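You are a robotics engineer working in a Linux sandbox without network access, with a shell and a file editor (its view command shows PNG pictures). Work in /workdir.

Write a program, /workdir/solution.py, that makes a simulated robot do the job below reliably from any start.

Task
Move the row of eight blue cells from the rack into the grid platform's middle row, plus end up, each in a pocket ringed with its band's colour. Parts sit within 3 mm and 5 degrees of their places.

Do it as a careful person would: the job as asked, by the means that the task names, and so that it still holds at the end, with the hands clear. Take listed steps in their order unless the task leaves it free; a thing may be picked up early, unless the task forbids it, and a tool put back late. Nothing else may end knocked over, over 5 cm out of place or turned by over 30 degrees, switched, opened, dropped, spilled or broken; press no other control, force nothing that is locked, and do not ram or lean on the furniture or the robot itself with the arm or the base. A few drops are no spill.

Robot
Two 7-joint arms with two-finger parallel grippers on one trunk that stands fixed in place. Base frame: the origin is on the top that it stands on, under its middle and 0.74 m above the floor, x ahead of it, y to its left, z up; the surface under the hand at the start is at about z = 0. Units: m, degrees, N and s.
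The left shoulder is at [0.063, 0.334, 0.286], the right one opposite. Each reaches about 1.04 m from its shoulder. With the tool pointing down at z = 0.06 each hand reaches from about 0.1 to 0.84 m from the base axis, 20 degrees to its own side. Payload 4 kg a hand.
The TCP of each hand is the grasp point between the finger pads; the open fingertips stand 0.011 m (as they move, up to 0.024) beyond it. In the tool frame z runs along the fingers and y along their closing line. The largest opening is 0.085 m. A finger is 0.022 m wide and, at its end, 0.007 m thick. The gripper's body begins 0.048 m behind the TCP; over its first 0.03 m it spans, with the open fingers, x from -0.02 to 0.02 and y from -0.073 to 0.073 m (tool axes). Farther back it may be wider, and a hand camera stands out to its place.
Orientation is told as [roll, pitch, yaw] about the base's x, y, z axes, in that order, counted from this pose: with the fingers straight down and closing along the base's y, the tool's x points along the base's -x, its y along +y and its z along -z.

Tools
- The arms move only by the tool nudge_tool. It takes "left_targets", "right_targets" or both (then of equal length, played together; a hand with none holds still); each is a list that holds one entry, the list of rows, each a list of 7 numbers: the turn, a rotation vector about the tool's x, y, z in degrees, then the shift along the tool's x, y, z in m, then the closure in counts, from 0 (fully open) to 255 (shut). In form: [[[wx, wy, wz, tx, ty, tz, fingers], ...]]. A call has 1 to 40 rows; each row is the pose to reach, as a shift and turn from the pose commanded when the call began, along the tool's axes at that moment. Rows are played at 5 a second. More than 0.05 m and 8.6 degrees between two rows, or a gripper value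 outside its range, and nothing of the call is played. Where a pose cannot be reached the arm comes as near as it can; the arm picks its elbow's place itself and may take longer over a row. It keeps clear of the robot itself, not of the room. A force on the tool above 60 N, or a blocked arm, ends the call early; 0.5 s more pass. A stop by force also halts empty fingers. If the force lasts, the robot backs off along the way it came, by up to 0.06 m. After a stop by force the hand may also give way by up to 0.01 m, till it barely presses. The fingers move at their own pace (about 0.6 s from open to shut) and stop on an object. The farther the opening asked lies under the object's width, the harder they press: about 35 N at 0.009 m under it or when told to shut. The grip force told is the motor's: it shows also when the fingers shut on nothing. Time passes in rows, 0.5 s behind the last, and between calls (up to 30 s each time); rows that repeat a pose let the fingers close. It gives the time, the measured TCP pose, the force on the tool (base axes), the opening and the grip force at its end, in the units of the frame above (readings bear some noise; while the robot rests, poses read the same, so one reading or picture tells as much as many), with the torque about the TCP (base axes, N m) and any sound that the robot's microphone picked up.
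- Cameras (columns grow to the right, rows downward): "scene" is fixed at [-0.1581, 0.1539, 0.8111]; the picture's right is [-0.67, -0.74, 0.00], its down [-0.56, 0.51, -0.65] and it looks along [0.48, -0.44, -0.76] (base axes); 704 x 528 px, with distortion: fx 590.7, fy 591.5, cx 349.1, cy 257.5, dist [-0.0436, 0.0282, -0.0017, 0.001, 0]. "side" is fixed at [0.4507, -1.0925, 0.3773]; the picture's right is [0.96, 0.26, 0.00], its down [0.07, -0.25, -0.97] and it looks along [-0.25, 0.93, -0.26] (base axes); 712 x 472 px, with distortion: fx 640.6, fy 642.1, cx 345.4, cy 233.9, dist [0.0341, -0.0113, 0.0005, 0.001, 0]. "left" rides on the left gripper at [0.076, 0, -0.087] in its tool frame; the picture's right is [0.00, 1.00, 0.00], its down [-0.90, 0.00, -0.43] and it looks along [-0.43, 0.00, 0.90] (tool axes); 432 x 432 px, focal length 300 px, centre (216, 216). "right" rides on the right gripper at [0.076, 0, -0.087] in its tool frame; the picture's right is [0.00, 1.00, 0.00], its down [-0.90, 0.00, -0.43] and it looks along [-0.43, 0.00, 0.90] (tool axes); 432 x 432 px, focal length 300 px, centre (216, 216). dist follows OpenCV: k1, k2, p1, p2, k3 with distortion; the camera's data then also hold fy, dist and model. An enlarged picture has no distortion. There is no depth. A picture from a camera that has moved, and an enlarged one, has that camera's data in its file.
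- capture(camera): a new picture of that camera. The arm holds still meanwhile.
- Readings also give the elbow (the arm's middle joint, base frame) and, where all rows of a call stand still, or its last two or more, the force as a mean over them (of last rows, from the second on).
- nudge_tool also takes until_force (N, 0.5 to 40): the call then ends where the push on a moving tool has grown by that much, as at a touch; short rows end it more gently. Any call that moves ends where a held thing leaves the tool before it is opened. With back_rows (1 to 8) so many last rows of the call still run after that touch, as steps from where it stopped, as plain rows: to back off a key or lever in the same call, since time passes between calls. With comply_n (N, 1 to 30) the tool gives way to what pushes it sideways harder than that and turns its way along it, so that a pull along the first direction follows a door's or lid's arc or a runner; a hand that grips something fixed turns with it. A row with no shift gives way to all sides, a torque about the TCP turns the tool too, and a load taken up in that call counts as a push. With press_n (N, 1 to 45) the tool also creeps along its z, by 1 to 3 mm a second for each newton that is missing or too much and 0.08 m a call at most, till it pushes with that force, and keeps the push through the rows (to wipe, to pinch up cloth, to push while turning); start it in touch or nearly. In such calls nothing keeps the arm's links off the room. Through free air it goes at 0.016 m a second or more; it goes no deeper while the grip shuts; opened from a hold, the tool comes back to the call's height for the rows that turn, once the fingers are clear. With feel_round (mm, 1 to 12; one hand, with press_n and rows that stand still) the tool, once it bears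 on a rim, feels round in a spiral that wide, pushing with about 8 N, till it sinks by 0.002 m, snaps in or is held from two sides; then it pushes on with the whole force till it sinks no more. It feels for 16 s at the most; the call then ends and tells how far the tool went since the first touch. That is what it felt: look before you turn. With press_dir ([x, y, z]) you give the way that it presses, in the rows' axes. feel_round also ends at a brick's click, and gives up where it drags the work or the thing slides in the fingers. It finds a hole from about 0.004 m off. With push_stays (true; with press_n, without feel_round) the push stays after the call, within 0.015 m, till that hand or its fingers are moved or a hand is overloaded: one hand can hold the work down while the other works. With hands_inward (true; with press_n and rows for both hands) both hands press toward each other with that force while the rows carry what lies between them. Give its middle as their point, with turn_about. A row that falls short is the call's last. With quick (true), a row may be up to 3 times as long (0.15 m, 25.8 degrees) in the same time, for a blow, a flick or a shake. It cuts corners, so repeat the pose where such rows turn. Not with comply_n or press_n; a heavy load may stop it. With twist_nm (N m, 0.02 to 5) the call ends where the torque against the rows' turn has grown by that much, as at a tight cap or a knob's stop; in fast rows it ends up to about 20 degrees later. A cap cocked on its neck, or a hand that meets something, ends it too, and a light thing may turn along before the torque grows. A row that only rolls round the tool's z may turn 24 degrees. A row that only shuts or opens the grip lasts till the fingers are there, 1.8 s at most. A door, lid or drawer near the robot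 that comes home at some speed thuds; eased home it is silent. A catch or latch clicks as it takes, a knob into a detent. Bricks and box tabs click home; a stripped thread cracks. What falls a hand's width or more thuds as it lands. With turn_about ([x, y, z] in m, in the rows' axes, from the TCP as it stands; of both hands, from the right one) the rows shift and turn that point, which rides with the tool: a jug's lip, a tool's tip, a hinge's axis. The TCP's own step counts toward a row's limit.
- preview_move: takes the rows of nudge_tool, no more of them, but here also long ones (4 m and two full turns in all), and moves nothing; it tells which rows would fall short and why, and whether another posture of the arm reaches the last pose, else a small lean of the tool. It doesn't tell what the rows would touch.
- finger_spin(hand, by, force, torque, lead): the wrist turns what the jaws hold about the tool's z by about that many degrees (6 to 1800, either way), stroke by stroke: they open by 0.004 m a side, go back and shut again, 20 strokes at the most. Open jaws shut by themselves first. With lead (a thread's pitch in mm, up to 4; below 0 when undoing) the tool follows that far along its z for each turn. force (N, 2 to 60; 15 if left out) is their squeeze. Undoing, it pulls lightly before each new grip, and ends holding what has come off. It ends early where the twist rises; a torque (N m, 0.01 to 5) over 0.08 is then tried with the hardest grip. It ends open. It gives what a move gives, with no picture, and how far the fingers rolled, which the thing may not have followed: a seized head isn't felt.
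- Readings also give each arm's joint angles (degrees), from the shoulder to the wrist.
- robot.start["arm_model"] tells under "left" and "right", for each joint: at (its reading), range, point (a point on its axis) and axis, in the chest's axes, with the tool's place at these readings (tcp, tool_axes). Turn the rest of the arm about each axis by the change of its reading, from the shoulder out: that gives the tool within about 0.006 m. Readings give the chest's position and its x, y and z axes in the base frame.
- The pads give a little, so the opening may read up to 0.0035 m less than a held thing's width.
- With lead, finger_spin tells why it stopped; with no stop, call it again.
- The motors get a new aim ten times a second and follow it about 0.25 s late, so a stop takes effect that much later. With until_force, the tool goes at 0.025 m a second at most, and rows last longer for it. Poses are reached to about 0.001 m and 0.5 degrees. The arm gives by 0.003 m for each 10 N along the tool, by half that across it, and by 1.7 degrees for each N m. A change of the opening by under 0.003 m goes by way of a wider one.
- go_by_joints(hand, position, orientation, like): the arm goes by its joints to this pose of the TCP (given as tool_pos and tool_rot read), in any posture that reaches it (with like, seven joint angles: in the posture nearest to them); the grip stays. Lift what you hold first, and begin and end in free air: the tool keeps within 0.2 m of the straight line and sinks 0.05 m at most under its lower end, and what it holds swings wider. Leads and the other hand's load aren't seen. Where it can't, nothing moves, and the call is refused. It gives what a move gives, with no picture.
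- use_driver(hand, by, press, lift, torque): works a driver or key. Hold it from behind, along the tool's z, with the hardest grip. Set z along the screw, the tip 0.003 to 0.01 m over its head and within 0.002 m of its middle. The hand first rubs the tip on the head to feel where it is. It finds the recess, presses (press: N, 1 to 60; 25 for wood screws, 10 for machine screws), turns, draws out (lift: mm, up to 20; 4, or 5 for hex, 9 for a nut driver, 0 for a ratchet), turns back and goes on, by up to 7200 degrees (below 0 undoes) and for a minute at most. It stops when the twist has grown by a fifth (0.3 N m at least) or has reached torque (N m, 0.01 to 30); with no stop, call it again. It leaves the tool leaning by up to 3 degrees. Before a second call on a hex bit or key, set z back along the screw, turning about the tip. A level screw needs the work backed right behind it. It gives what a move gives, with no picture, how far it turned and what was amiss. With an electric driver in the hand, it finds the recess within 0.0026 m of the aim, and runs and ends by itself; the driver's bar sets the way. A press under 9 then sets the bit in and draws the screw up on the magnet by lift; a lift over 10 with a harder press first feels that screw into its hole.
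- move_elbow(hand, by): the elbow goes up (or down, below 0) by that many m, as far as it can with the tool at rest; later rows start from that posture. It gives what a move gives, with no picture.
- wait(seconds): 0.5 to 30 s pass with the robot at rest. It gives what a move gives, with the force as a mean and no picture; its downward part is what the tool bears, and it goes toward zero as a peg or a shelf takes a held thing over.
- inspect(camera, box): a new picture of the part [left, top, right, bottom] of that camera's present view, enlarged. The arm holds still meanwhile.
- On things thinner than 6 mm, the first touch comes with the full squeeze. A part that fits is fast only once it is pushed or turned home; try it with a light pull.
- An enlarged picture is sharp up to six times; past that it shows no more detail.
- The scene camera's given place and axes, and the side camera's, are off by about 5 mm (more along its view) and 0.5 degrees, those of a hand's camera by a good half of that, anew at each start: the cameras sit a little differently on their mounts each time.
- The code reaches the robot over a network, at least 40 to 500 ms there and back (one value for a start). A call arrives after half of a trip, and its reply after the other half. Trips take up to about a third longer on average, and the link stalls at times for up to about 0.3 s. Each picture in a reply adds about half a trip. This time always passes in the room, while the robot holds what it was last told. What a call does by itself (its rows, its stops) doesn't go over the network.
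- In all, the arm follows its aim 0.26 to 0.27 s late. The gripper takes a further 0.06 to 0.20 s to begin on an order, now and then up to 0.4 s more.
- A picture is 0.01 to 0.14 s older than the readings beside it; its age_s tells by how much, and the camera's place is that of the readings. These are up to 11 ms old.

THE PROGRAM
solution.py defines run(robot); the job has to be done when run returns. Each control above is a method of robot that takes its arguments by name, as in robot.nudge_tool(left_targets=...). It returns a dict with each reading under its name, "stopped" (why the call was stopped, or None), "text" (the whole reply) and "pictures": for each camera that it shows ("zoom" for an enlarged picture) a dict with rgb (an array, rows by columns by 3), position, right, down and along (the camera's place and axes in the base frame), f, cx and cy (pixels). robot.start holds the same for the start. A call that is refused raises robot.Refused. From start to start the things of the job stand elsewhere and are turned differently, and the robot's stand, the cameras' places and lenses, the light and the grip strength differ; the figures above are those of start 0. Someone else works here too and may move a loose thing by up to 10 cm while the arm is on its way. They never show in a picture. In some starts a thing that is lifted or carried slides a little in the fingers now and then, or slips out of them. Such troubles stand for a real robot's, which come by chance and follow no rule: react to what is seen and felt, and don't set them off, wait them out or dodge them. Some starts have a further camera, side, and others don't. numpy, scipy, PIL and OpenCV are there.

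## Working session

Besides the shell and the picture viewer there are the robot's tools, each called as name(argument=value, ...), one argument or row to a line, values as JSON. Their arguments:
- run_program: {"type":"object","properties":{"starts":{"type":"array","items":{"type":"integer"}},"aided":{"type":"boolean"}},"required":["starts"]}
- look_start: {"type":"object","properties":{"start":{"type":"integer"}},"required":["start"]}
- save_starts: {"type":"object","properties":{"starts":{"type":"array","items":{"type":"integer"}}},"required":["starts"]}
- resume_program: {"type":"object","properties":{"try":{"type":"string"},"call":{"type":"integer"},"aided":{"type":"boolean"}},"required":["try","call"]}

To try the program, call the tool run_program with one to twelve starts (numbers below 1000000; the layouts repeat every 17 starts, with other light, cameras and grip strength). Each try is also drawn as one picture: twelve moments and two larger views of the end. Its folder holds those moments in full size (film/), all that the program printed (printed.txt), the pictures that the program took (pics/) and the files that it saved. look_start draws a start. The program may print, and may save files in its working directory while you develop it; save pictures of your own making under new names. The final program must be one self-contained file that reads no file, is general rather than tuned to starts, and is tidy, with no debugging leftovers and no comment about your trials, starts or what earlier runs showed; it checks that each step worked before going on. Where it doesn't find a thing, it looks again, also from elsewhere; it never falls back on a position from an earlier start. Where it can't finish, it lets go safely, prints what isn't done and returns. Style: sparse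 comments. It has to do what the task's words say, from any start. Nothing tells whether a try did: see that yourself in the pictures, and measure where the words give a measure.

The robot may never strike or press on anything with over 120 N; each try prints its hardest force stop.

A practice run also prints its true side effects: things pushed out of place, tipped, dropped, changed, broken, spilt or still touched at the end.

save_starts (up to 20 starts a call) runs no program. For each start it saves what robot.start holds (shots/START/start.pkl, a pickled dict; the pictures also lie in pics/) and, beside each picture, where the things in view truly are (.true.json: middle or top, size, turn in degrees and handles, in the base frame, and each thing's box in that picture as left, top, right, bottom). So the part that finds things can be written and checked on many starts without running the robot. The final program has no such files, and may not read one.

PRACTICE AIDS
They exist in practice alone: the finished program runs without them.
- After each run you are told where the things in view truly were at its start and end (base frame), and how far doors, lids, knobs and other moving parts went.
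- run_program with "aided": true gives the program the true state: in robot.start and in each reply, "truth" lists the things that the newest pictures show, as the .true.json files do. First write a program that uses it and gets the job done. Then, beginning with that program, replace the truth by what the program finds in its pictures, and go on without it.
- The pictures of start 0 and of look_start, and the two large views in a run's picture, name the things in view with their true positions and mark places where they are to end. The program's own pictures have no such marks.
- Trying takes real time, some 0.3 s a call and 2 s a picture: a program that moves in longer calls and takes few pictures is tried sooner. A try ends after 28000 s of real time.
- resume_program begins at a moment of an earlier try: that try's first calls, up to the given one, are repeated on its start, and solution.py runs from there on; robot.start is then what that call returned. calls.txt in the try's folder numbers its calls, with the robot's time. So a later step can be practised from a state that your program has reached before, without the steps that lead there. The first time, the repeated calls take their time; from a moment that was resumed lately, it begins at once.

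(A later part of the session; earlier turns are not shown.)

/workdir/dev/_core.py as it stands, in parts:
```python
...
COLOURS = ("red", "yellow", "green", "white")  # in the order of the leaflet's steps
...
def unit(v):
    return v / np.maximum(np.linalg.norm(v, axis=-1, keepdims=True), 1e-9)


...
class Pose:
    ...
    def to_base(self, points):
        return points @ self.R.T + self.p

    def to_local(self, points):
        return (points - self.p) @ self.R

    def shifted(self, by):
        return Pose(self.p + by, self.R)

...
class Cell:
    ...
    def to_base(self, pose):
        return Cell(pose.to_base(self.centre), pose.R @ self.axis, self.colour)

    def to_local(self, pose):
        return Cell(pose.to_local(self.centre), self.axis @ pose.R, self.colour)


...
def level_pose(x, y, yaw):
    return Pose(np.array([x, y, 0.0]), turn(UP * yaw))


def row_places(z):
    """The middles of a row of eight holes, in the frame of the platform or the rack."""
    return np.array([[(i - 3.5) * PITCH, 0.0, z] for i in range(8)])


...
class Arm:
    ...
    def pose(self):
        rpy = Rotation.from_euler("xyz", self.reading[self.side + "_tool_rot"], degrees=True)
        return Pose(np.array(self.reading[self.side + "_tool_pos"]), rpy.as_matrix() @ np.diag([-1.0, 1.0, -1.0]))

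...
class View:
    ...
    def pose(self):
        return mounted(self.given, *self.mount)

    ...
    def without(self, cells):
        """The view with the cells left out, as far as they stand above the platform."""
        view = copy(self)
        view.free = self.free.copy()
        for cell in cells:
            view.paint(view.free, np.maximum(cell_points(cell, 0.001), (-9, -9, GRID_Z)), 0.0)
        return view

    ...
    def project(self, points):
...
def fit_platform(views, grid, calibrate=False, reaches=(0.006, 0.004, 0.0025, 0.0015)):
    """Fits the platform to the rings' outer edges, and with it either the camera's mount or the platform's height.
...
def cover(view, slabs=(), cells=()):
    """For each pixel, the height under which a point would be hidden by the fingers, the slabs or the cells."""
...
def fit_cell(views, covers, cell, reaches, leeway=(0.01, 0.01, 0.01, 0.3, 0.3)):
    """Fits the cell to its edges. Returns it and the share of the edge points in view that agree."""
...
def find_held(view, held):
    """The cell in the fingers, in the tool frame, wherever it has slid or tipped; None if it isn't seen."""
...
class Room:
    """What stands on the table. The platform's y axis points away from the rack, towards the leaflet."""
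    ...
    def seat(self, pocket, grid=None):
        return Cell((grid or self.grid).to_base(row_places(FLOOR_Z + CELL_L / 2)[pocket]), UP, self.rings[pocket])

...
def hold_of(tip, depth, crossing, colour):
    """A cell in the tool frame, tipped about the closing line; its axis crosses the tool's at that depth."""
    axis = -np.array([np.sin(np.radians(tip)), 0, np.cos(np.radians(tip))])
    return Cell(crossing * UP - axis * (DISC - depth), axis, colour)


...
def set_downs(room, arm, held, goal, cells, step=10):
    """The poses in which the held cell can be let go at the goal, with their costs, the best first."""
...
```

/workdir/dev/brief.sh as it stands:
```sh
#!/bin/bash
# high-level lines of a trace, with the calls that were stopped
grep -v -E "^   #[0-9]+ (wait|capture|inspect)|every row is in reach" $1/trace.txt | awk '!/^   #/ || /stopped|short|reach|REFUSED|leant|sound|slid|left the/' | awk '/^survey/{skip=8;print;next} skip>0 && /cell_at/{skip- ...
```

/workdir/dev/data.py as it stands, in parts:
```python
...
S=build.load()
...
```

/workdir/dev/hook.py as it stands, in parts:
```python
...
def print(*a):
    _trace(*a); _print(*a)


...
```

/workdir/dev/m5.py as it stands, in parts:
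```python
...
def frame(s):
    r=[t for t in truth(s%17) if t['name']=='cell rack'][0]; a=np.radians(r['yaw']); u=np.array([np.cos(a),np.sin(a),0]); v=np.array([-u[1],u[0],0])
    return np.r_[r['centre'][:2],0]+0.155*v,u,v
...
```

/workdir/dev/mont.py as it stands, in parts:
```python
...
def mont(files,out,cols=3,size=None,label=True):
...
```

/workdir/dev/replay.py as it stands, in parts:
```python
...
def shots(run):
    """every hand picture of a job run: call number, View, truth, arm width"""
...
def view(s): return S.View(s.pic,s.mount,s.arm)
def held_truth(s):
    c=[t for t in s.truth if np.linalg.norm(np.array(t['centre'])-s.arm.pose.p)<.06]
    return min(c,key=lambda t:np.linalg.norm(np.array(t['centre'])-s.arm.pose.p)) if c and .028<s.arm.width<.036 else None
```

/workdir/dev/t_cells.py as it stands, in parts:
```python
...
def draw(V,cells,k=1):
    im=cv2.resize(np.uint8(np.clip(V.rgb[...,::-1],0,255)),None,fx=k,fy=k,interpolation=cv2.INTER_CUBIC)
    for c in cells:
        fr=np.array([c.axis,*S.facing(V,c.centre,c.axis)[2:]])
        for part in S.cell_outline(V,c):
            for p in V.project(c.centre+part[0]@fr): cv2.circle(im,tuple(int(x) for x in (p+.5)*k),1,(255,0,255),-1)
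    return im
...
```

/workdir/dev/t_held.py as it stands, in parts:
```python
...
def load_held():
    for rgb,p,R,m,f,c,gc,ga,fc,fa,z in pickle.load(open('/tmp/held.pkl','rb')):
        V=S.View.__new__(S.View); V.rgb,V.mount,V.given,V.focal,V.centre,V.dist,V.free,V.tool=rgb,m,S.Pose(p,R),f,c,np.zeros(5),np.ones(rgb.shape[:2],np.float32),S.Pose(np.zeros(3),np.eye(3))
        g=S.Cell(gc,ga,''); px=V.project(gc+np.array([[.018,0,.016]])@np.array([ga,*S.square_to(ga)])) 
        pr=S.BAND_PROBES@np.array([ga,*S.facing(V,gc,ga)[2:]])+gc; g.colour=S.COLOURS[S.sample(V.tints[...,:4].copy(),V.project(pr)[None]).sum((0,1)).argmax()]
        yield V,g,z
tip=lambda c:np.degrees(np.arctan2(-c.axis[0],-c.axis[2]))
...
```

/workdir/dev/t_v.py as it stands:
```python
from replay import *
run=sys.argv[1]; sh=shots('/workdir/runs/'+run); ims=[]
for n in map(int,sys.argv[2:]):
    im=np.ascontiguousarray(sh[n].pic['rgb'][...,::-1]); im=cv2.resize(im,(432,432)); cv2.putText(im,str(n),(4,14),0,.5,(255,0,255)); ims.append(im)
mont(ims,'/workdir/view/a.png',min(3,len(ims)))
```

View /workdir/view/a.png

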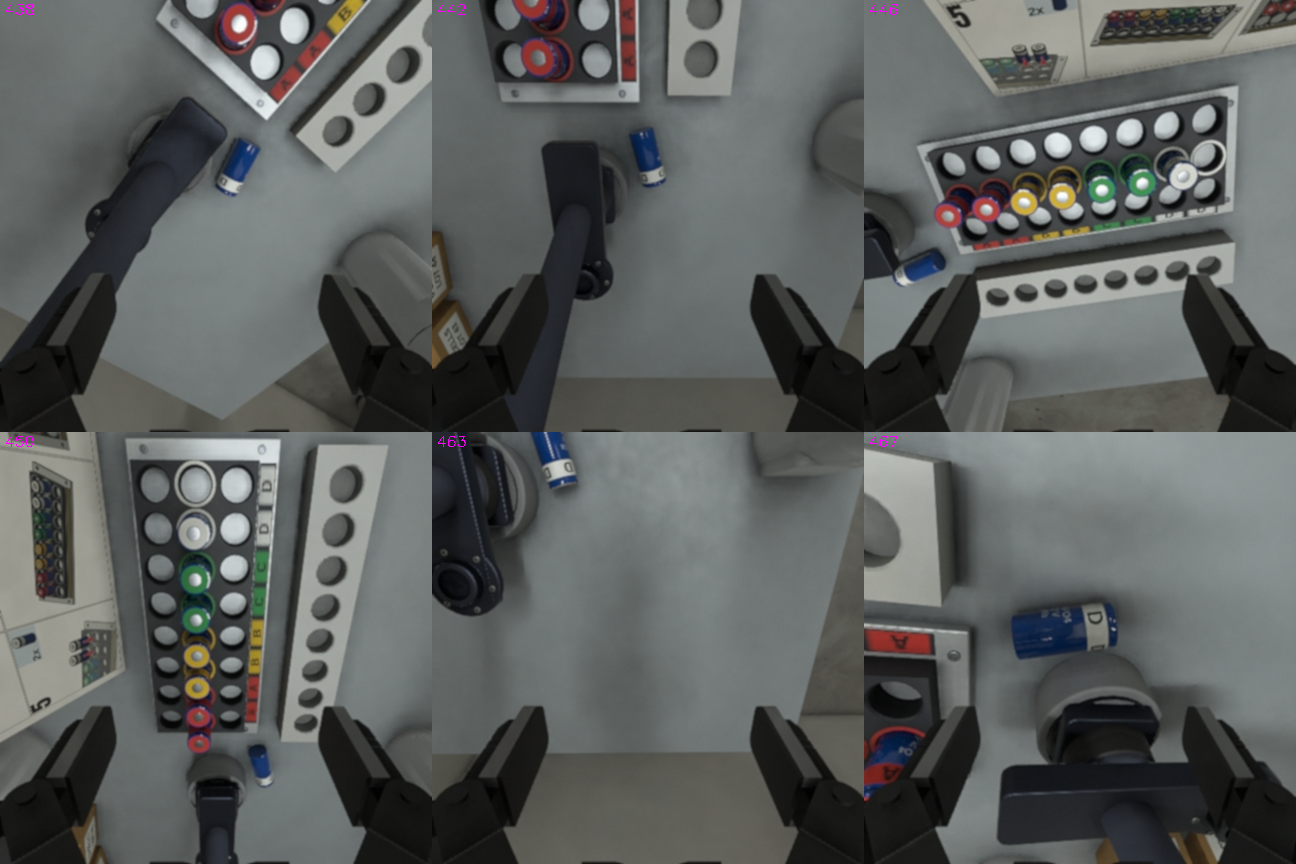

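```bash
cd /workdir/dev && cat t_held.py; sed -n 1,40p t_dims2.py; ls -la /tmp/held.pkl; time python3 t_held.py | tail -70
```

```text
from replay import *
np.set_printoptions(precision=2)
def load_held():
    for rgb,p,R,m,f,c,gc,ga,fc,fa,z in pickle.load(open('/tmp/held.pkl','rb')):
        V=S.View.__new__(S.View); V.rgb,V.mount,V.given,V.focal,V.centre,V.dist,V.free,V.tool=rgb,m,S.Pose(p,R),f,c,np.zeros(5),np.ones(rgb.shape[:2],np.float32),S.Pose(np.zeros(3),np.eye(3))
        g=S.Cell(gc,ga,''); px=V.project(gc+np.array([[.018,0,.016]])@np.array([ga,*S.square_to(ga)])) 
        pr=S.BAND_PROBES@np.array([ga,*S.facing(V,gc,ga)[2:]])+gc; g.colour=S.COLOURS[S.sample(V.tints[...,:4].copy(),V.project(pr)[None]).sum((0,1)).argmax()]
        yield V,g,z
tip=lambda c:np.degrees(np.arctan2(-c.axis[0],-c.axis[2]))
if __name__=='__main__':
  rng=np.random.default_rng(0); rows=[]
  for i,(V,g,z) in enumerate(load_held()):
    for slid in (0,1):
        h=S.Cell(g.centre+rng.normal(size=3)*[.0007,0,.0007]-slid*np.array([rng.uniform(-.006,.006),0,rng.uniform(0,.015)]),S.turn([0,rng.normal()*.015+slid*rng.uniform(-.4,.4),0])@g.axis,g.colour)
        f=S.find_held(V,h)
        if f is None: print(i,z,g.colour,'tip %.0f'%tip(g),'slid',slid,'NONE'); continue
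        e=(f.foot-g.foot)*1e3; lat=e@np.cross([0,1,0],g.axis); rows.append((z,slid,tip(g)>24,lat,e[1],e@g.axis,tip(f)-tip(g),f.agreement))
        if abs(lat)>1.7 or abs(tip(f)-tip(g))>2.5: print(i,z,g.colour,'tip %.0f'%tip(g),'slid',slid,np.array(rows[-1][3:]))
  R=np.array(rows,float)
  for z in (0,1):
    for sl in (0,1):
      for b in (0,1):
        m=R[(R[:,:3]==(z,sl,b)).all(1),3:]; print('zoom',z,'slid',sl,'big',b,len(m),m.mean(0),m.std(0))
from replay import *
from scipy.optimize import least_squares
np.set_printoptions(precision=2)
data=[]
for run in sys.argv[1:]:
  sh=shots('/workdir/runs/'+run)
  # better mount from far and near views
  s=int(run.split('start')[-1]); o,u,v=frame(s); g=S.level_pose(*o[:2],np.arctan2(u[1],u[0])); keys=list(sh)
  far=[view(sh[k]) for k in keys[:4]]; m=far[0].mount; m0=m.copy()
  close=[]
  for k in keys[4:]:
      x=sh[k]
      if not x.zoom and x.arm.pose.p[2]<.2 and np.linalg.norm(g.to_local(x.arm.pose.p)[1])<.05 and x.arm.side==sh[keys[0]].arm.side:
          close.append(view(x).without([S.Cell(np.array(t['centre']),S.UP,'') for t in x.truth]))
  for sel in (close[:0],close[:1],close[:2],close[:4],close):
      m[:]=m0; gg,n=S.fit_platform(far+sel,g,True); print(run,len(sel),n,(gg.p-o)*1e3,m*1e3)
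  for n,x in sh.items():
    t=held_truth(x)
    if not t or t['centre'][2]>.2: continue
    W=view(x).between_fingers(); tool=x.arm.pose; c=tool.to_local(np.array(t['centre'])+(gg.p-o)); up=tool.R.T@S.UP
    h=S.hold_of(np.degrees(np.arctan2(-up[0],-up[2])),.017,.005,''); best=None
    for dt in (-t['tilt'],t['tilt']):
        gs=S.Cell(c,S.turn([0,np.radians(dt),0])@h.axis,''); f,ag=S.fit_cell([W],[S.cover(W)],gs,(.003,.002),(.0003,.001,.0003,.005,.005))
        if best is None or ag>best[2]: best=gs,f,ag
    data.append((W,*best[:2],x.zoom))
pickle.dump([(W.rgb,W.given.p,W.given.R,W.mount.copy(),W.focal,W.centre,g.centre,g.axis,f.centre,f.axis,z) for W,g,f,z in data],open('/tmp/held.pkl','wb'))
print(len(data),'mean fit-truth',np.mean([(f.centre-g.centre)*1e3 for _,g,f,_ in data],0))
def outline(W,c,D):
    b0,b1,dz,dr,fz,fr,br=D; fr_=np.array([c.axis,*S.facing(W,c.centre,c.axis)[2:]]); cos,sin=(float(v[0]) for v in S.facing(W,c.centre,c.axis)[:2])
    e=np.degrees(np.arccos(.016/(np.linalg.norm(W.pose.p-c.centre)*sin))); arc=np.linspace(-.7*e,.7*e,9); st=.0005; oc=S.on_cylinder
    P=[(0,[oc([dz],r,range(0,360,15)) for r in(dr,dr+st)]),(0,[oc([s],.016,arc) for s in(b0,b0-st)]),(0,[oc([s],.016,arc) for s in(b1,b1+st)]),
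       (1,[oc(np.linspace(-.03,.006,6),r,(-e,e)) for r in(br,br+st)]),(1,[oc([s],fr,arc) for s in(fz,fz-st)])]
    return [(i,c.centre+np.array(p)@fr_) for i,p in P]
for zoom in (True,False):
  D=np.array([.0113,.0252,.032,.014,-.035,.0155,.016]); sub=[d for d in data if d[3]==zoom]; X=np.array([np.r_[f.centre-g.centre,0,0] for _,g,f,_ in sub])
  cell=lambda g,x:S.Cell(g.centre+x[:3],S.unit(g.axis+x[3:]@np.array(S.square_to(g.axis))),'')
  for it,reach in enumerate((.002,.0015,.001,.001)):
    A=[];B=[];res=[[] for _ in range(5)]
    for j,((W,g,f,_),x) in enumerate(zip(sub,X)):
        sc=W.pixels_per_metre(g.centre); E=[S.find_edges(W,W.head_and_body[i],p[0],p[1],reach*sc,(5,2.5)[i]) for i,p in outline(W,cell(g,x),D)]
-rw-r--r-- 1 agent agent 165766545 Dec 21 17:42 /tmp/held.pkl
12 False yellow tip 39 slid 0 [-1.02  0.8  -1.81  5.49  0.57]
12 False yellow tip 39 slid 1 [-1.89  0.79 -1.6   5.44  0.59]
13 True yellow tip 39 slid 0 [ 0.4   0.77 -1.17  3.22  0.56]
13 True yellow tip 39 slid 1 [ 0.43  0.76 -1.15  3.06  0.53]
14 True yellow tip 51 slid 0 [ 7.16  1.3   0.16 -9.38  0.57]
14 True yellow tip 51 slid 1 [ 7.35  1.31 -0.01 -8.98  0.59]
15 True yellow tip 51 slid 0 [ 7.11  0.68 -0.44 -8.73  0.6 ]
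15 True yellow tip 51 slid 1 [ 7.28  0.69 -0.43 -8.76  0.6 ]
17 True green tip 30 slid 1 NONE
21 True green tip 19 slid 1 [-1.72  0.49  0.08  1.7   0.74]
23 False white tip 28 slid 0 [-1.95  0.5   0.31  0.21  0.8 ]
23 False white tip 28 slid 1 [-1.89  0.48  0.26  0.25  0.8 ]
24 True white tip 29 slid 0 [-2.18  1.44  0.49  0.3   0.69]
24 True white tip 29 slid 1 [-2.08  1.46  0.37  0.41  0.69]
27 False white tip 10 slid 1 NONE
32 True white tip 10 slid 0 [-2.17  1.2   0.56  0.3   0.77]
32 True white tip 10 slid 1 [-2.15  1.22  0.53  0.33  0.77]
34 False white tip 0 slid 1 NONE
35 False white tip 0 slid 1 NONE
36 True white tip -1 slid 0 [-2.07  0.96  0.36  0.91  0.8 ]
36 True white tip -1 slid 1 [-2.01  0.96  0.34  0.88  0.79]
52 True yellow tip 1 slid 0 [ 1.75 -0.11 -0.58 -2.23  0.59]
52 True yellow tip 1 slid 1 [ 1.95 -0.04 -0.63 -2.36  0.57]
53 True yellow tip -4 slid 0 [-2.03  0.18  0.01  3.51  0.61]
53 True yellow tip -4 slid 1 [-2.01  0.21  0.02  3.48  0.61]
56 True yellow tip -3 slid 0 [-1.87 -0.32  0.01  2.65  0.6 ]
56 True yellow tip -3 slid 1 [-1.92 -0.31  0.04  2.67  0.6 ]
71 True red tip -3 slid 0 [-2.48  0.45  0.03  2.62  0.7 ]
71 True red tip -3 slid 1 [-2.49  0.47  0.06  2.62  0.67]
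72 True red tip -2 slid 0 [-1.84  0.01  0.71  1.53  0.71]
72 True red tip -2 slid 1 [-1.85  0.01  0.75  1.52  0.71]
zoom 0 slid 0 big 0 18 [-0.41  0.46  0.12 -0.23  0.71] [0.71 0.51 0.44 0.48 0.08]
zoom 0 slid 0 big 1 4 [-0.56  0.67 -0.45  1.69  0.64] [0.99 0.26 0.91 2.37 0.09]
zoom 0 slid 1 big 0 15 [-0.28  0.43  0.19 -0.34  0.7 ] [0.68 0.52 0.58 0.57 0.08]
zoom 0 slid 1 big 1 4 [-0.5   0.72 -0.91  2.34  0.65] [1.47 0.21 0.78 1.9  0.09]
zoom 1 slid 0 big 0 41 [-0.86  0.41  0.17  0.76  0.69] [0.86 0.53 0.35 1.1  0.06]
zoom 1 slid 0 big 1 11 [ 0.71  0.7   0.01 -1.09  0.64] [3.14 0.55 0.55 3.93 0.07]
zoom 1 slid 1 big 0 41 [-0.87  0.42  0.19  0.75  0.69] [0.87 0.53 0.35 1.1  0.06]
zoom 1 slid 1 big 1 10 [ 0.76  0.71  0.11 -1.43  0.65] [3.37 0.59 0.55 3.88 0.08]
real	1m39.698s
user	1m26.006s
sys	0m5.377s
```

```bash
cd /workdir/dev && grep -n "capture {'camera': 'left'}" ../runs/009_start15/trace.txt | head -8 | cut -c1-60; cat > t_far.py <<'E'
from replay import *
np.set_printoptions(precision=1,suppress=True)
sh=shots('/workdir/runs/009_start15'); o,u,v=frame(15); print(o)
L=[k for k in sh if sh[k].arm.side=='left']; print(L[:12])
yaw=np.arctan2(u[1],u[0]); g=S.level_pose(.2981,.0235,yaw); rings=['red']*2+['yellow']*2+['green']*2+['white']*2
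seated=[S.Cell(g.to_base(S.row_places(.047)[i]),S.UP,rings[i]) for i in range(7)]
for sel in (L[:3],L[:7],[446,450],L[:3]+[446,450]):
    V=[view(sh[k]) for k in sel]; m=V[0].mount; m[:]=0
    gg,n=S.fit_platform([x.without(seated) for x in V],g,True); print(sel,n,(gg.p-o)*1e3,m*1e3)
    for k in (467,):
        W=view(sh[k]); t=[t for t in sh[k].truth if t['name'].startswith('white') and t['centre'][2]<.03][0]
        c,ag=S.fit_cell([W],[S.cover(W)],S.Cell(np.array(t['centre']),S.unit(np.array([-.98,-.2,0])),'white'),(.008,.005,.003,.002,.001),(.004,.004,.0005,.05,.05)); print('   ',(c.centre-t['centre'])*1e3,c.axis*10,ag)
E
python3 t_far.py; python3 t_v.py 009_start15 $(grep "capture {'camera': 'left'}" ../runs/009_start15/trace.txt | head -3 | sed 's/ *#\([0-9]*\) .*/\1/')
```

```text
623:   #402 capture {'camera': 'left'} 
639:   #417 capture {'camera': 'left'} 
643:   #421 capture {'camera': 'left'} 
647:   #425 capture {'camera': 'left'} 
669:   #438 capture {'camera': 'left'} 
673:   #442 capture {'camera': 'left'} 
677:   #446 capture {'camera': 'left'} 
681:   #450 capture {'camera': 'left'} 
[0.3 0.  0. ]
[402, 417, 421, 425, 438, 442, 446, 450, 463, 467, 474, 478]
[402, 417, 421] 135 [-7.1 -2.5  0. ] [-2.4 -0.1  3.3 -0.1 -0.7  1. ]
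    [-0.7  3.7  0.3] [-9.7 -2.4 -0.1] 0.6739130434782609
[402, 417, 421, 425, 438, 442, 446] 315 [-0.2 -1.5  0. ] [-0.  -3.3 -0.1  7.6  0.  -0.5]
    [-2.2 -2.1  0.3] [-9.7 -2.4 -0.1] 0.6739130434782609
[446, 450] 81 [-0.6 -1.4  0. ] [-0.4 -6.9  1.1 -0.2  1.5  0.9]
    [-1.9 -4.  -0. ] [-9.7 -2.4 -0. ] 0.6739130434782609
[402, 417, 421, 446, 450] 279 [-0.1 -1.5  0. ] [-0.4 -6.1 -0.5  1.   1.4 -2.1]
    [-1.8 -3.7  0.3] [-9.7 -2.4 -0.1] 0.6739130434782609
```

View /workdir/view/a.png

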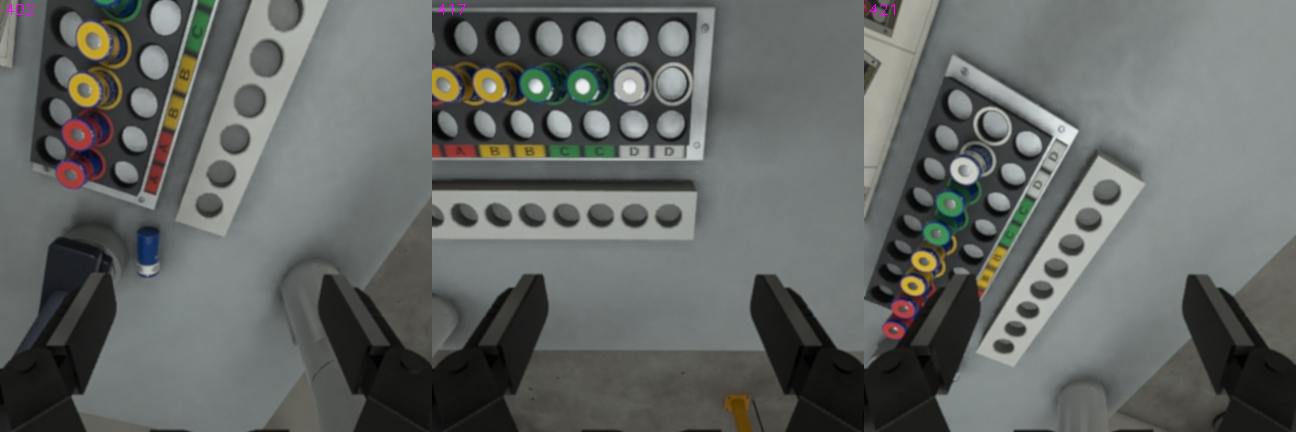

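```bash
cd /workdir/dev && cat t_plan.py | head -50; cat m5.py | head -30
```

```text
from t_cells import *
from m5 import load as ld
LY={0:{},15:{}}
def world(s):
    d=ld(s); o,u,v=frame(s); rb=types.SimpleNamespace(start=d)
    arms=sorted([S.Arm(rb,k) for k in('left','right')],key=lambda a:(a.shoulder-o)@v)
    g=S.level_pose(*o[:2],np.arctan2(u[1],u[0])); room=S.Room(g,g.shifted(-.155*v),arms); room.rings=[S.COLOURS[i//2] for i in range(8)]
    seen={}
    for ss in range(s,120,17):
        for t in truth(ss):
            if t['name'].endswith('banded cell'): seen[tuple(np.round(t['centre'],2))]=t
    for t in seen.values():
        c=np.array(t['centre']); a=np.radians(t['tilt'])
        if any(np.linalg.norm(c-k.centre)<.01 for k in room.cells): continue
        ax=S.UP*np.cos(a)-v*np.sin(a)
        if t['tilt']>80: ax=min(LYING,key=lambda k:np.linalg.norm(k.centre-c)).axis; ax=S.unit(ax*[1,1,0])
        room.cells.append(S.Cell(c,ax,t['name'].split('-')[0]))
    return room,arms[0]
if not os.path.exists('/tmp/lying.pkl'):
    L=[]
    for r in runs()[:2]:
        d=calibrated(r); L+=[(c.centre,c.axis) for c in S.find_cells(d.V,slabs(d),places(d.grid)) if c.axis[2]<.3]
    pickle.dump(L,open('/tmp/lying.pkl','wb'))
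LYING=[S.Cell(c,a,'') for c,a in pickle.load(open('/tmp/lying.pkl','rb'))]
def show(room,arm,cell,g):
    h=cell.to_local(g.pose); pol=arm.polar(g.pose)
    return '%s%s c%.1f tip%.0f lean%.0f spin%.0f o%.0f cl%.0f sl%.0f'%(cell.colour[0],'' if g.direct else '*',g.cost,np.degrees(np.arctan2(-h.axis[0],-h.axis[2])) if not S.endwise(g.held) else 999,S.angle(g.pose.R[:,2],-S.UP),np.degrees(pol[5]),g.opening*1e3,1e3*room.swept(S.hand_points(g.opening),g.pose,g.hover,room.cells),arm.slack(g.pose.p,g.pose.R))
def choose(room):
    todo=sorted([c for c in room.cells if room.pocket_of(c) is None],key=lambda c:S.COLOURS.index(c.colour))
    for arm in (room.near_arm,room.far_arm):
        opts=[]
        for cell in todo:
            g=next(S.grasps(room,arm,cell,room.free_pockets(cell)),None)
            if g: opts.append((g.cost,arm,cell,g))
            if g and g.cost<2.5: break
        if opts: return min(opts,key=lambda o:o[0])[1:]
if __name__=='__main__':
  for s in [int(a) for a in sys.argv[1:]] or range(17):
    room,arm=world(s); out=[]; t=time.time()
    for _ in range(12):
        t1=time.time(); ch=choose(room)
        if not ch: break
        arm,cell,g=ch
        out.append(('FAR ' if arm is room.far_arm else '')+show(room,arm,cell,g)+(' %.0fs'%(time.time()-t1) if time.time()-t1>3 else ''))
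        new=room.seat(room.free_pockets(cell)[0]) if g.direct else g.held.to_base(S.set_asides(room,arm,g.held,S.staging(room,arm,room.others(cell)),room.others(cell))[0][1])
        if not g.direct: out[-1]+=' -> %s %s'%(np.round(new.centre*1e3),np.round(new.axis*100))
        room.cells=room.others(cell)+[new]
    print(s,'%.0fs'%(time.time()-t),'LEFT %d'%sum(room.pocket_of(c) is None for c in room.cells),' | '.join(out),flush=True)
from m3 import *
import glob
def truth(s):
    seen={}
    for f in glob.glob(f'/workdir/shots/{s}/pics/*.true.json'):
        for t in json.load(open(f))['things']: seen[(t['name'],tuple(t['centre']))]=t
    return list(seen.values())
def frame(s):
    r=[t for t in truth(s%17) if t['name']=='cell rack'][0]; a=np.radians(r['yaw']); u=np.array([np.cos(a),np.sin(a),0]); v=np.array([-u[1],u[0],0])
    return np.r_[r['centre'][:2],0]+0.155*v,u,v
if __name__=='__main__':
    ims=[]
    for s,cam in[(2,'scene'),(6,'scene'),(12,'scene'),(14,'scene'),(0,'scene'),(4,'scene')]:
        c=Cam(load(s)['pictures'][cam]); o,u,v=frame(s); res=.003
        U,V=np.meshgrid(np.arange(-.9,.9,res),np.arange(.7,-.7,-res))
        Pw=o+U[...,None]*u+V[...,None]*v
        uv=c.proj(Pw).astype(np.float32); uv[((Pw-c.p)@c.R[2]<.1)|(np.abs(((Pw-c.p)@c.R[0])/((Pw-c.p)@c.R[2]))>.7)]=-9
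        im=cv2.remap(c.rgb,uv[...,0],uv[...,1],cv2.INTER_LINEAR)
        for k in np.arange(-.8,.9,.1):
            for j in np.arange(-.6,.7,.1): cv2.circle(im,(int((k+.9)/res),int((.7-j)/res)),2 if abs(k)>.01 and abs(j)>.01 else 3,(255,0,0),-1)
        ims.append(im[...,::-1].copy())
    mont(ims,'/workdir/view/a.png',3)
    for s in range(17):
        o,u,v=frame(s); d=load(s)
        lf=[t for t in truth(s) if t['name']=='leaflet'][0]
        f=lambda p:np.round([(np.array(p)-o)@u,(np.array(p)-o)@v],3)
        print(s,'post',f([0,0,0]),'L',f([.06,.33,0]),'R',f([.06,-.33,0]),'leaf',f(lf['centre']),'handL',f(d['left_tool_pos']),'handR',f(d['right_tool_pos']),d['left_joint angles'],d['right_joint angles'])
```

```bash
cd /workdir/dev && cat > t_reach.py <<'E'
from t_plan import *
for s in range(17):
    d=ld(s); o,u,v=frame(s); rb=types.SimpleNamespace(start=d); arms=[S.Arm(rb,k) for k in('left','right')]
    g=S.level_pose(*o[:2],np.arctan2(u[1],u[0])); room=S.Room(g,g.shifted(-.155*v),arms); room.rings=[S.COLOURS[i//2] for i in range(8)]
    out=[]
    for arm in (room.near_arm,room.far_arm):
        r=[]
        for k in (0,1,6,7):
            cells=[room.seat(j) for j in range(8) if j!=k]
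            w=S.set_downs(room,arm,S.hold_of(0,.017,.005,'red'),room.seat(k),cells)
            r.append('%d/%.1f'%(len(w),w[0][0]) if w else '--')
        out.append(arm.side[0]+' '+str(np.round(g.to_local(arm.shoulder)[:2],2))+' '+' '.join(r))
    print(s,np.round(o[:2],2),round(np.degrees(np.arctan2(u[1],u[0]))),' | '.join(out))
E
sed -i 's/precision=1/precision=2/' t_cells.py; python3 t_reach.py
```

```text
0 [ 0.37 -0.12] -45 r [-0.07 -0.37] 16/0.0 16/0.1 16/0.0 15/0.0 | l [-0.54  0.1 ] 11/0.0 11/0.0 10/0.7 --
1 [ 0.3  -0.02] -180 l [ 0.24 -0.35] 15/0.0 15/0.0 18/0.0 18/0.1 | r [0.24 0.31] 14/0.0 15/0.0 17/0.3 18/0.4
2 [0.3  0.02] 0 r [-0.24 -0.35] 18/0.1 18/0.0 15/0.0 15/0.0 | l [-0.24  0.31] 18/0.4 17/0.3 15/0.0 14/0.0
3 [0.37 0.19] -135 l [ 0.12 -0.32] 14/0.0 15/0.0 16/0.4 16/0.4 | r [0.59 0.15] -- -- 11/0.0 11/0.0
4 [0.44 0.19] -135 l [ 0.17 -0.37] 14/0.0 14/0.0 16/0.1 16/0.1 | r [0.64 0.1 ] -- -- 10/0.0 10/0.0
5 [0.37 0.12] -135 l [ 0.07 -0.37] 15/0.0 16/0.0 16/0.1 16/0.0 | r [0.54 0.1 ] -- 10/0.7 11/0.0 11/0.0
6 [ 0.35 -0.03] 0 r [-0.29 -0.3 ] 17/0.3 17/0.1 14/0.0 14/0.0 | l [-0.29  0.36] 18/0.0 17/0.0 15/0.0 15/0.0
7 [0.4  0.03] 180 l [ 0.34 -0.3 ] 14/0.0 14/0.0 16/0.0 17/0.1 | r [0.34 0.36] 14/0.0 15/0.0 16/0.0 17/0.0
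8 [ 0.35 -0.03] 0 r [-0.29 -0.3 ] 17/0.3 17/0.1 14/0.0 14/0.0 | l [-0.29  0.36] 18/0.0 17/0.0 15/0.0 15/0.0
9 [0.3  0.02] 0 r [-0.24 -0.36] 18/0.1 18/0.0 15/0.0 15/0.0 | l [-0.24  0.31] 18/0.4 17/0.3 15/0.0 14/0.0
10 [0.4  0.03] 180 l [ 0.34 -0.3 ] 14/0.0 14/0.0 16/0.0 17/0.1 | r [0.34 0.36] 14/0.0 15/0.0 16/0.0 17/0.0
11 [ 0.3  -0.02] 180 l [ 0.24 -0.35] 15/0.0 15/0.0 18/0.0 18/0.1 | r [0.24 0.31] 14/0.0 15/0.0 17/0.3 18/0.4
12 [0.35 0.03] 180 l [ 0.29 -0.3 ] 14/0.0 14/0.0 17/0.1 17/0.3 | r [0.29 0.36] 15/0.0 15/0.0 17/0.0 18/0.0
13 [ 0.37 -0.12] -45 r [-0.07 -0.37] 16/0.1 16/0.1 16/0.0 15/0.0 | l [-0.54  0.1 ] 11/0.0 11/0.0 10/0.7 --
14 [0.44 0.19] -135 l [ 0.17 -0.37] 14/0.0 14/0.0 16/0.1 16/0.1 | r [0.64 0.1 ] -- -- 10/0.0 10/0.0
15 [0.3  0.02] 0 r [-0.24 -0.36] 18/0.1 18/0.0 15/0.0 15/0.0 | l [-0.24  0.31] 18/0.4 17/0.3 15/0.0 14/0.0
16 [0.35 0.02] -180 l [ 0.29 -0.31] 14/0.0 14/0.0 17/0.1 17/0.3 | r [0.29 0.35] 15/0.0 15/0.0 17/0.0 18/0.0
```

```bash
cd /workdir/dev && python3 - <<'E'
from replay import *
sh=shots('/workdir/runs/009_start2')
for n,x in sh.items():
    t=held_truth(x)
    if t and t['name'].startswith('yellow'):
        up=x.arm.pose.R.T@S.UP
        print(n,x.zoom,{k:v for k,v in t.items() if k not in('name','box','size','camera')},np.round(x.arm.pose.to_local(np.array(t['centre']))*1e3,1),'tooltip %.1f'%np.degrees(np.arctan2(-up[0],-up[2])))
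E
bash brief.sh ../runs/009_start2 | grep -A14 "^take yellow" | grep -v "platform\|stray" | cut -c1-200 | head -60
```

```text
110 False {'centre': [0.232, 0.021, 0.15], 'yaw': -57.0, 'tilt': 0, 'foot_top_z': [0.115, 0.186]} [-0.1  0.2 19.6] tooltip -0.2
114 True {'centre': [0.233, 0.026, 0.072], 'yaw': -57.0, 'tilt': 0, 'foot_top_z': [0.036, 0.107]} [ 0.2 -0.1 19.2] tooltip -0.3
117 True {'centre': [0.234, 0.025, 0.073], 'yaw': -57.0, 'tilt': 2, 'foot_top_z': [0.037, 0.109]} [-0.2  0.5 19.4] tooltip -1.1
120 True {'centre': [0.234, 0.025, 0.073], 'yaw': -57.0, 'tilt': 1, 'foot_top_z': [0.037, 0.109]} [-0.2  0.2 19.4] tooltip -1.0
141 False {'centre': [0.279, 0.028, 0.147], 'yaw': -179.0, 'tilt': 2, 'foot_top_z': [0.111, 0.183]} [ 9.5  0.1 22.2] tooltip 37.3
145 True {'centre': [0.281, 0.025, 0.074], 'yaw': -179.0, 'tilt': 7, 'foot_top_z': [0.037, 0.111]} [ 9.6 -0.2 21.9] tooltip 45.8
148 True {'centre': [0.28, 0.026, 0.074], 'yaw': -179.0, 'tilt': 6, 'foot_top_z': [0.037, 0.111]} [ 9.8 -0.4 22.2] tooltip 45.1
151 True {'centre': [0.279, 0.026, 0.075], 'yaw': -179.0, 'tilt': 6, 'foot_top_z': [0.038, 0.112]} [ 9.5  0.3 22. ] tooltip 45.1
take yellow [307. -81.  43.] cost 1.4 True [-0.5  -0.   -0.87] 0.056
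      cell_at yellow [306.1 -80.8  43.3] [-0.004 -0.477  0.879] moved [-0.6  0.1  0.3] 0.90 0.88
   #80 nudge r 4  t 133.4 [0.306, -0.0885, 0.1812] [56.9, 15.3, 14.4, 114.9, -3.2, 51.8, 48.3] 0.0001 [-0.1, 0.8, 0.5] {'stopped': 'stopped in row 4 (right hand): the held thing left the tool; the com
Looking again: a move was stopped or fell short
survey 4 518 [298.6  24.7  -0. ] [-2.4 -0.2 -0.5 -4.4  2.4 -1.9] ['red', 'red', 'yellow', 'yellow', 'green', 'green', 'white', 'white']
   seats 0.74/0.48 0.73/0.53 0.23/-0.18 0.21/-0.06 0.18/-0.03 0.21/-0.02 0.22/0.00 0.20/0.00
rack [  -0. -156.    0.] [('red', 0, [145.0, 25.0, 47.0], 0), ('red', 1, [189.0, 25.0, 47.0], 0), ('green', None, [188.0, -229.0, 35.0], 0), ('green', None, [257.0, -229.0, 35.0], 0), ('yellow', None,
take yellow [ 501. -191.   35.] cost 0.1 True [-0. -0. -1.] 0.056
      cell_at yellow [ 500.9 -190.3   35.1] [-0.001 -0.003  1.   ] moved [-0.5  0.4  0.1] 0.76 0.69
      cell_at yellow [-0.1 -1.3 20.1] [ 0.003 -0.004 -1.   ] moved [-2.3 -1.3  0.1] 0.75 0.70
   aim 2 [   1.38    3.14 -102.55] 0.64
      cell_at yellow [-0.9 -0.5 20. ] [ 0.021 -0.028 -0.999] moved [-0.7 -0.5 -0. ] 0.66 0.86
   aim 2 [  0.24  -0.99 -24.17] 1.68
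      cell_at yellow [-0.8 -1.  19.9] [ 0.018 -0.016 -1.   ] moved [ 0.1 -1.  -0.1] 0.66 0.84
   aim 2 [-6.000e-01  2.000e-02 -2.552e+01] 0.90
      cell_at yellow [-0.7 -1.  19.7] [ 0.018 -0.016 -1.   ] moved [ 4.1 -1.  -4.2] 0.66 0.84
--
take yellow [312. -81.  43.] cost 1.4 True [-0.6 -0.  -0.8] 0.056
      cell_at yellow [312.  -82.8  42.9] [-0.004 -0.321  0.947] moved [-0.2 -1.5 -0.1] 0.76 0.79
      cell_at yellow [ 7.7 -0.9 27.4] [-0.719 -0.002 -0.695] moved [-2.2 -0.9  4. ] 0.59 0.62
   aim 3 [  4.96  -1.99 -98.82] 8.69
      cell_at yellow [ 6.9 -1.1 28.4] [-0.713  0.001 -0.701] moved [-0.9 -1.1  1.1] 0.58 0.60
   aim 3 [ -1.66   0.65 -24.37] 0.33
      cell_at yellow [ 7.4 -0.8 27.4] [-0.705  0.001 -0.709] moved [-3.5 -0.8  7. ] 0.56 0.57
   aim 3 [ -0.67  -0.35 -24.98] 0.30
      cell_at yellow [ 7.4 -0.7 27.6] [-0.711  0.003 -0.703] moved [-1.9 -0.7  4.2] 0.58 0.60
```

```bash
cd /workdir/dev && cat > t_h2.py <<'E'
from t_held import *
ims=[]
for i,(V,g,z) in enumerate(load_held()):
    if i in map(int,sys.argv[1:]):
        f=S.find_held(V,g); print(i,tip(g),tip(f),g.centre*1e3,f.centre*1e3)
        for c in (g,f):
            im=draw(V,[c],3); u,v=(V.project(g.centre)*3).astype(int); ims.append(im[max(v-300,0):v+250,max(u-220,0):u+220])
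mont(ims,'/workdir/view/a.png',4)
E
python3 t_h2.py 12 23
```

```text
12 39.30037860179894 44.64456077446195 [ 8.89 -1.56 22.65] [ 8.46 -0.9  25.48]
23 28.102423395727104 28.260458766706485 [ 6.78 -0.9  30.16] [ 8.31 -0.26 28.9 ]
```

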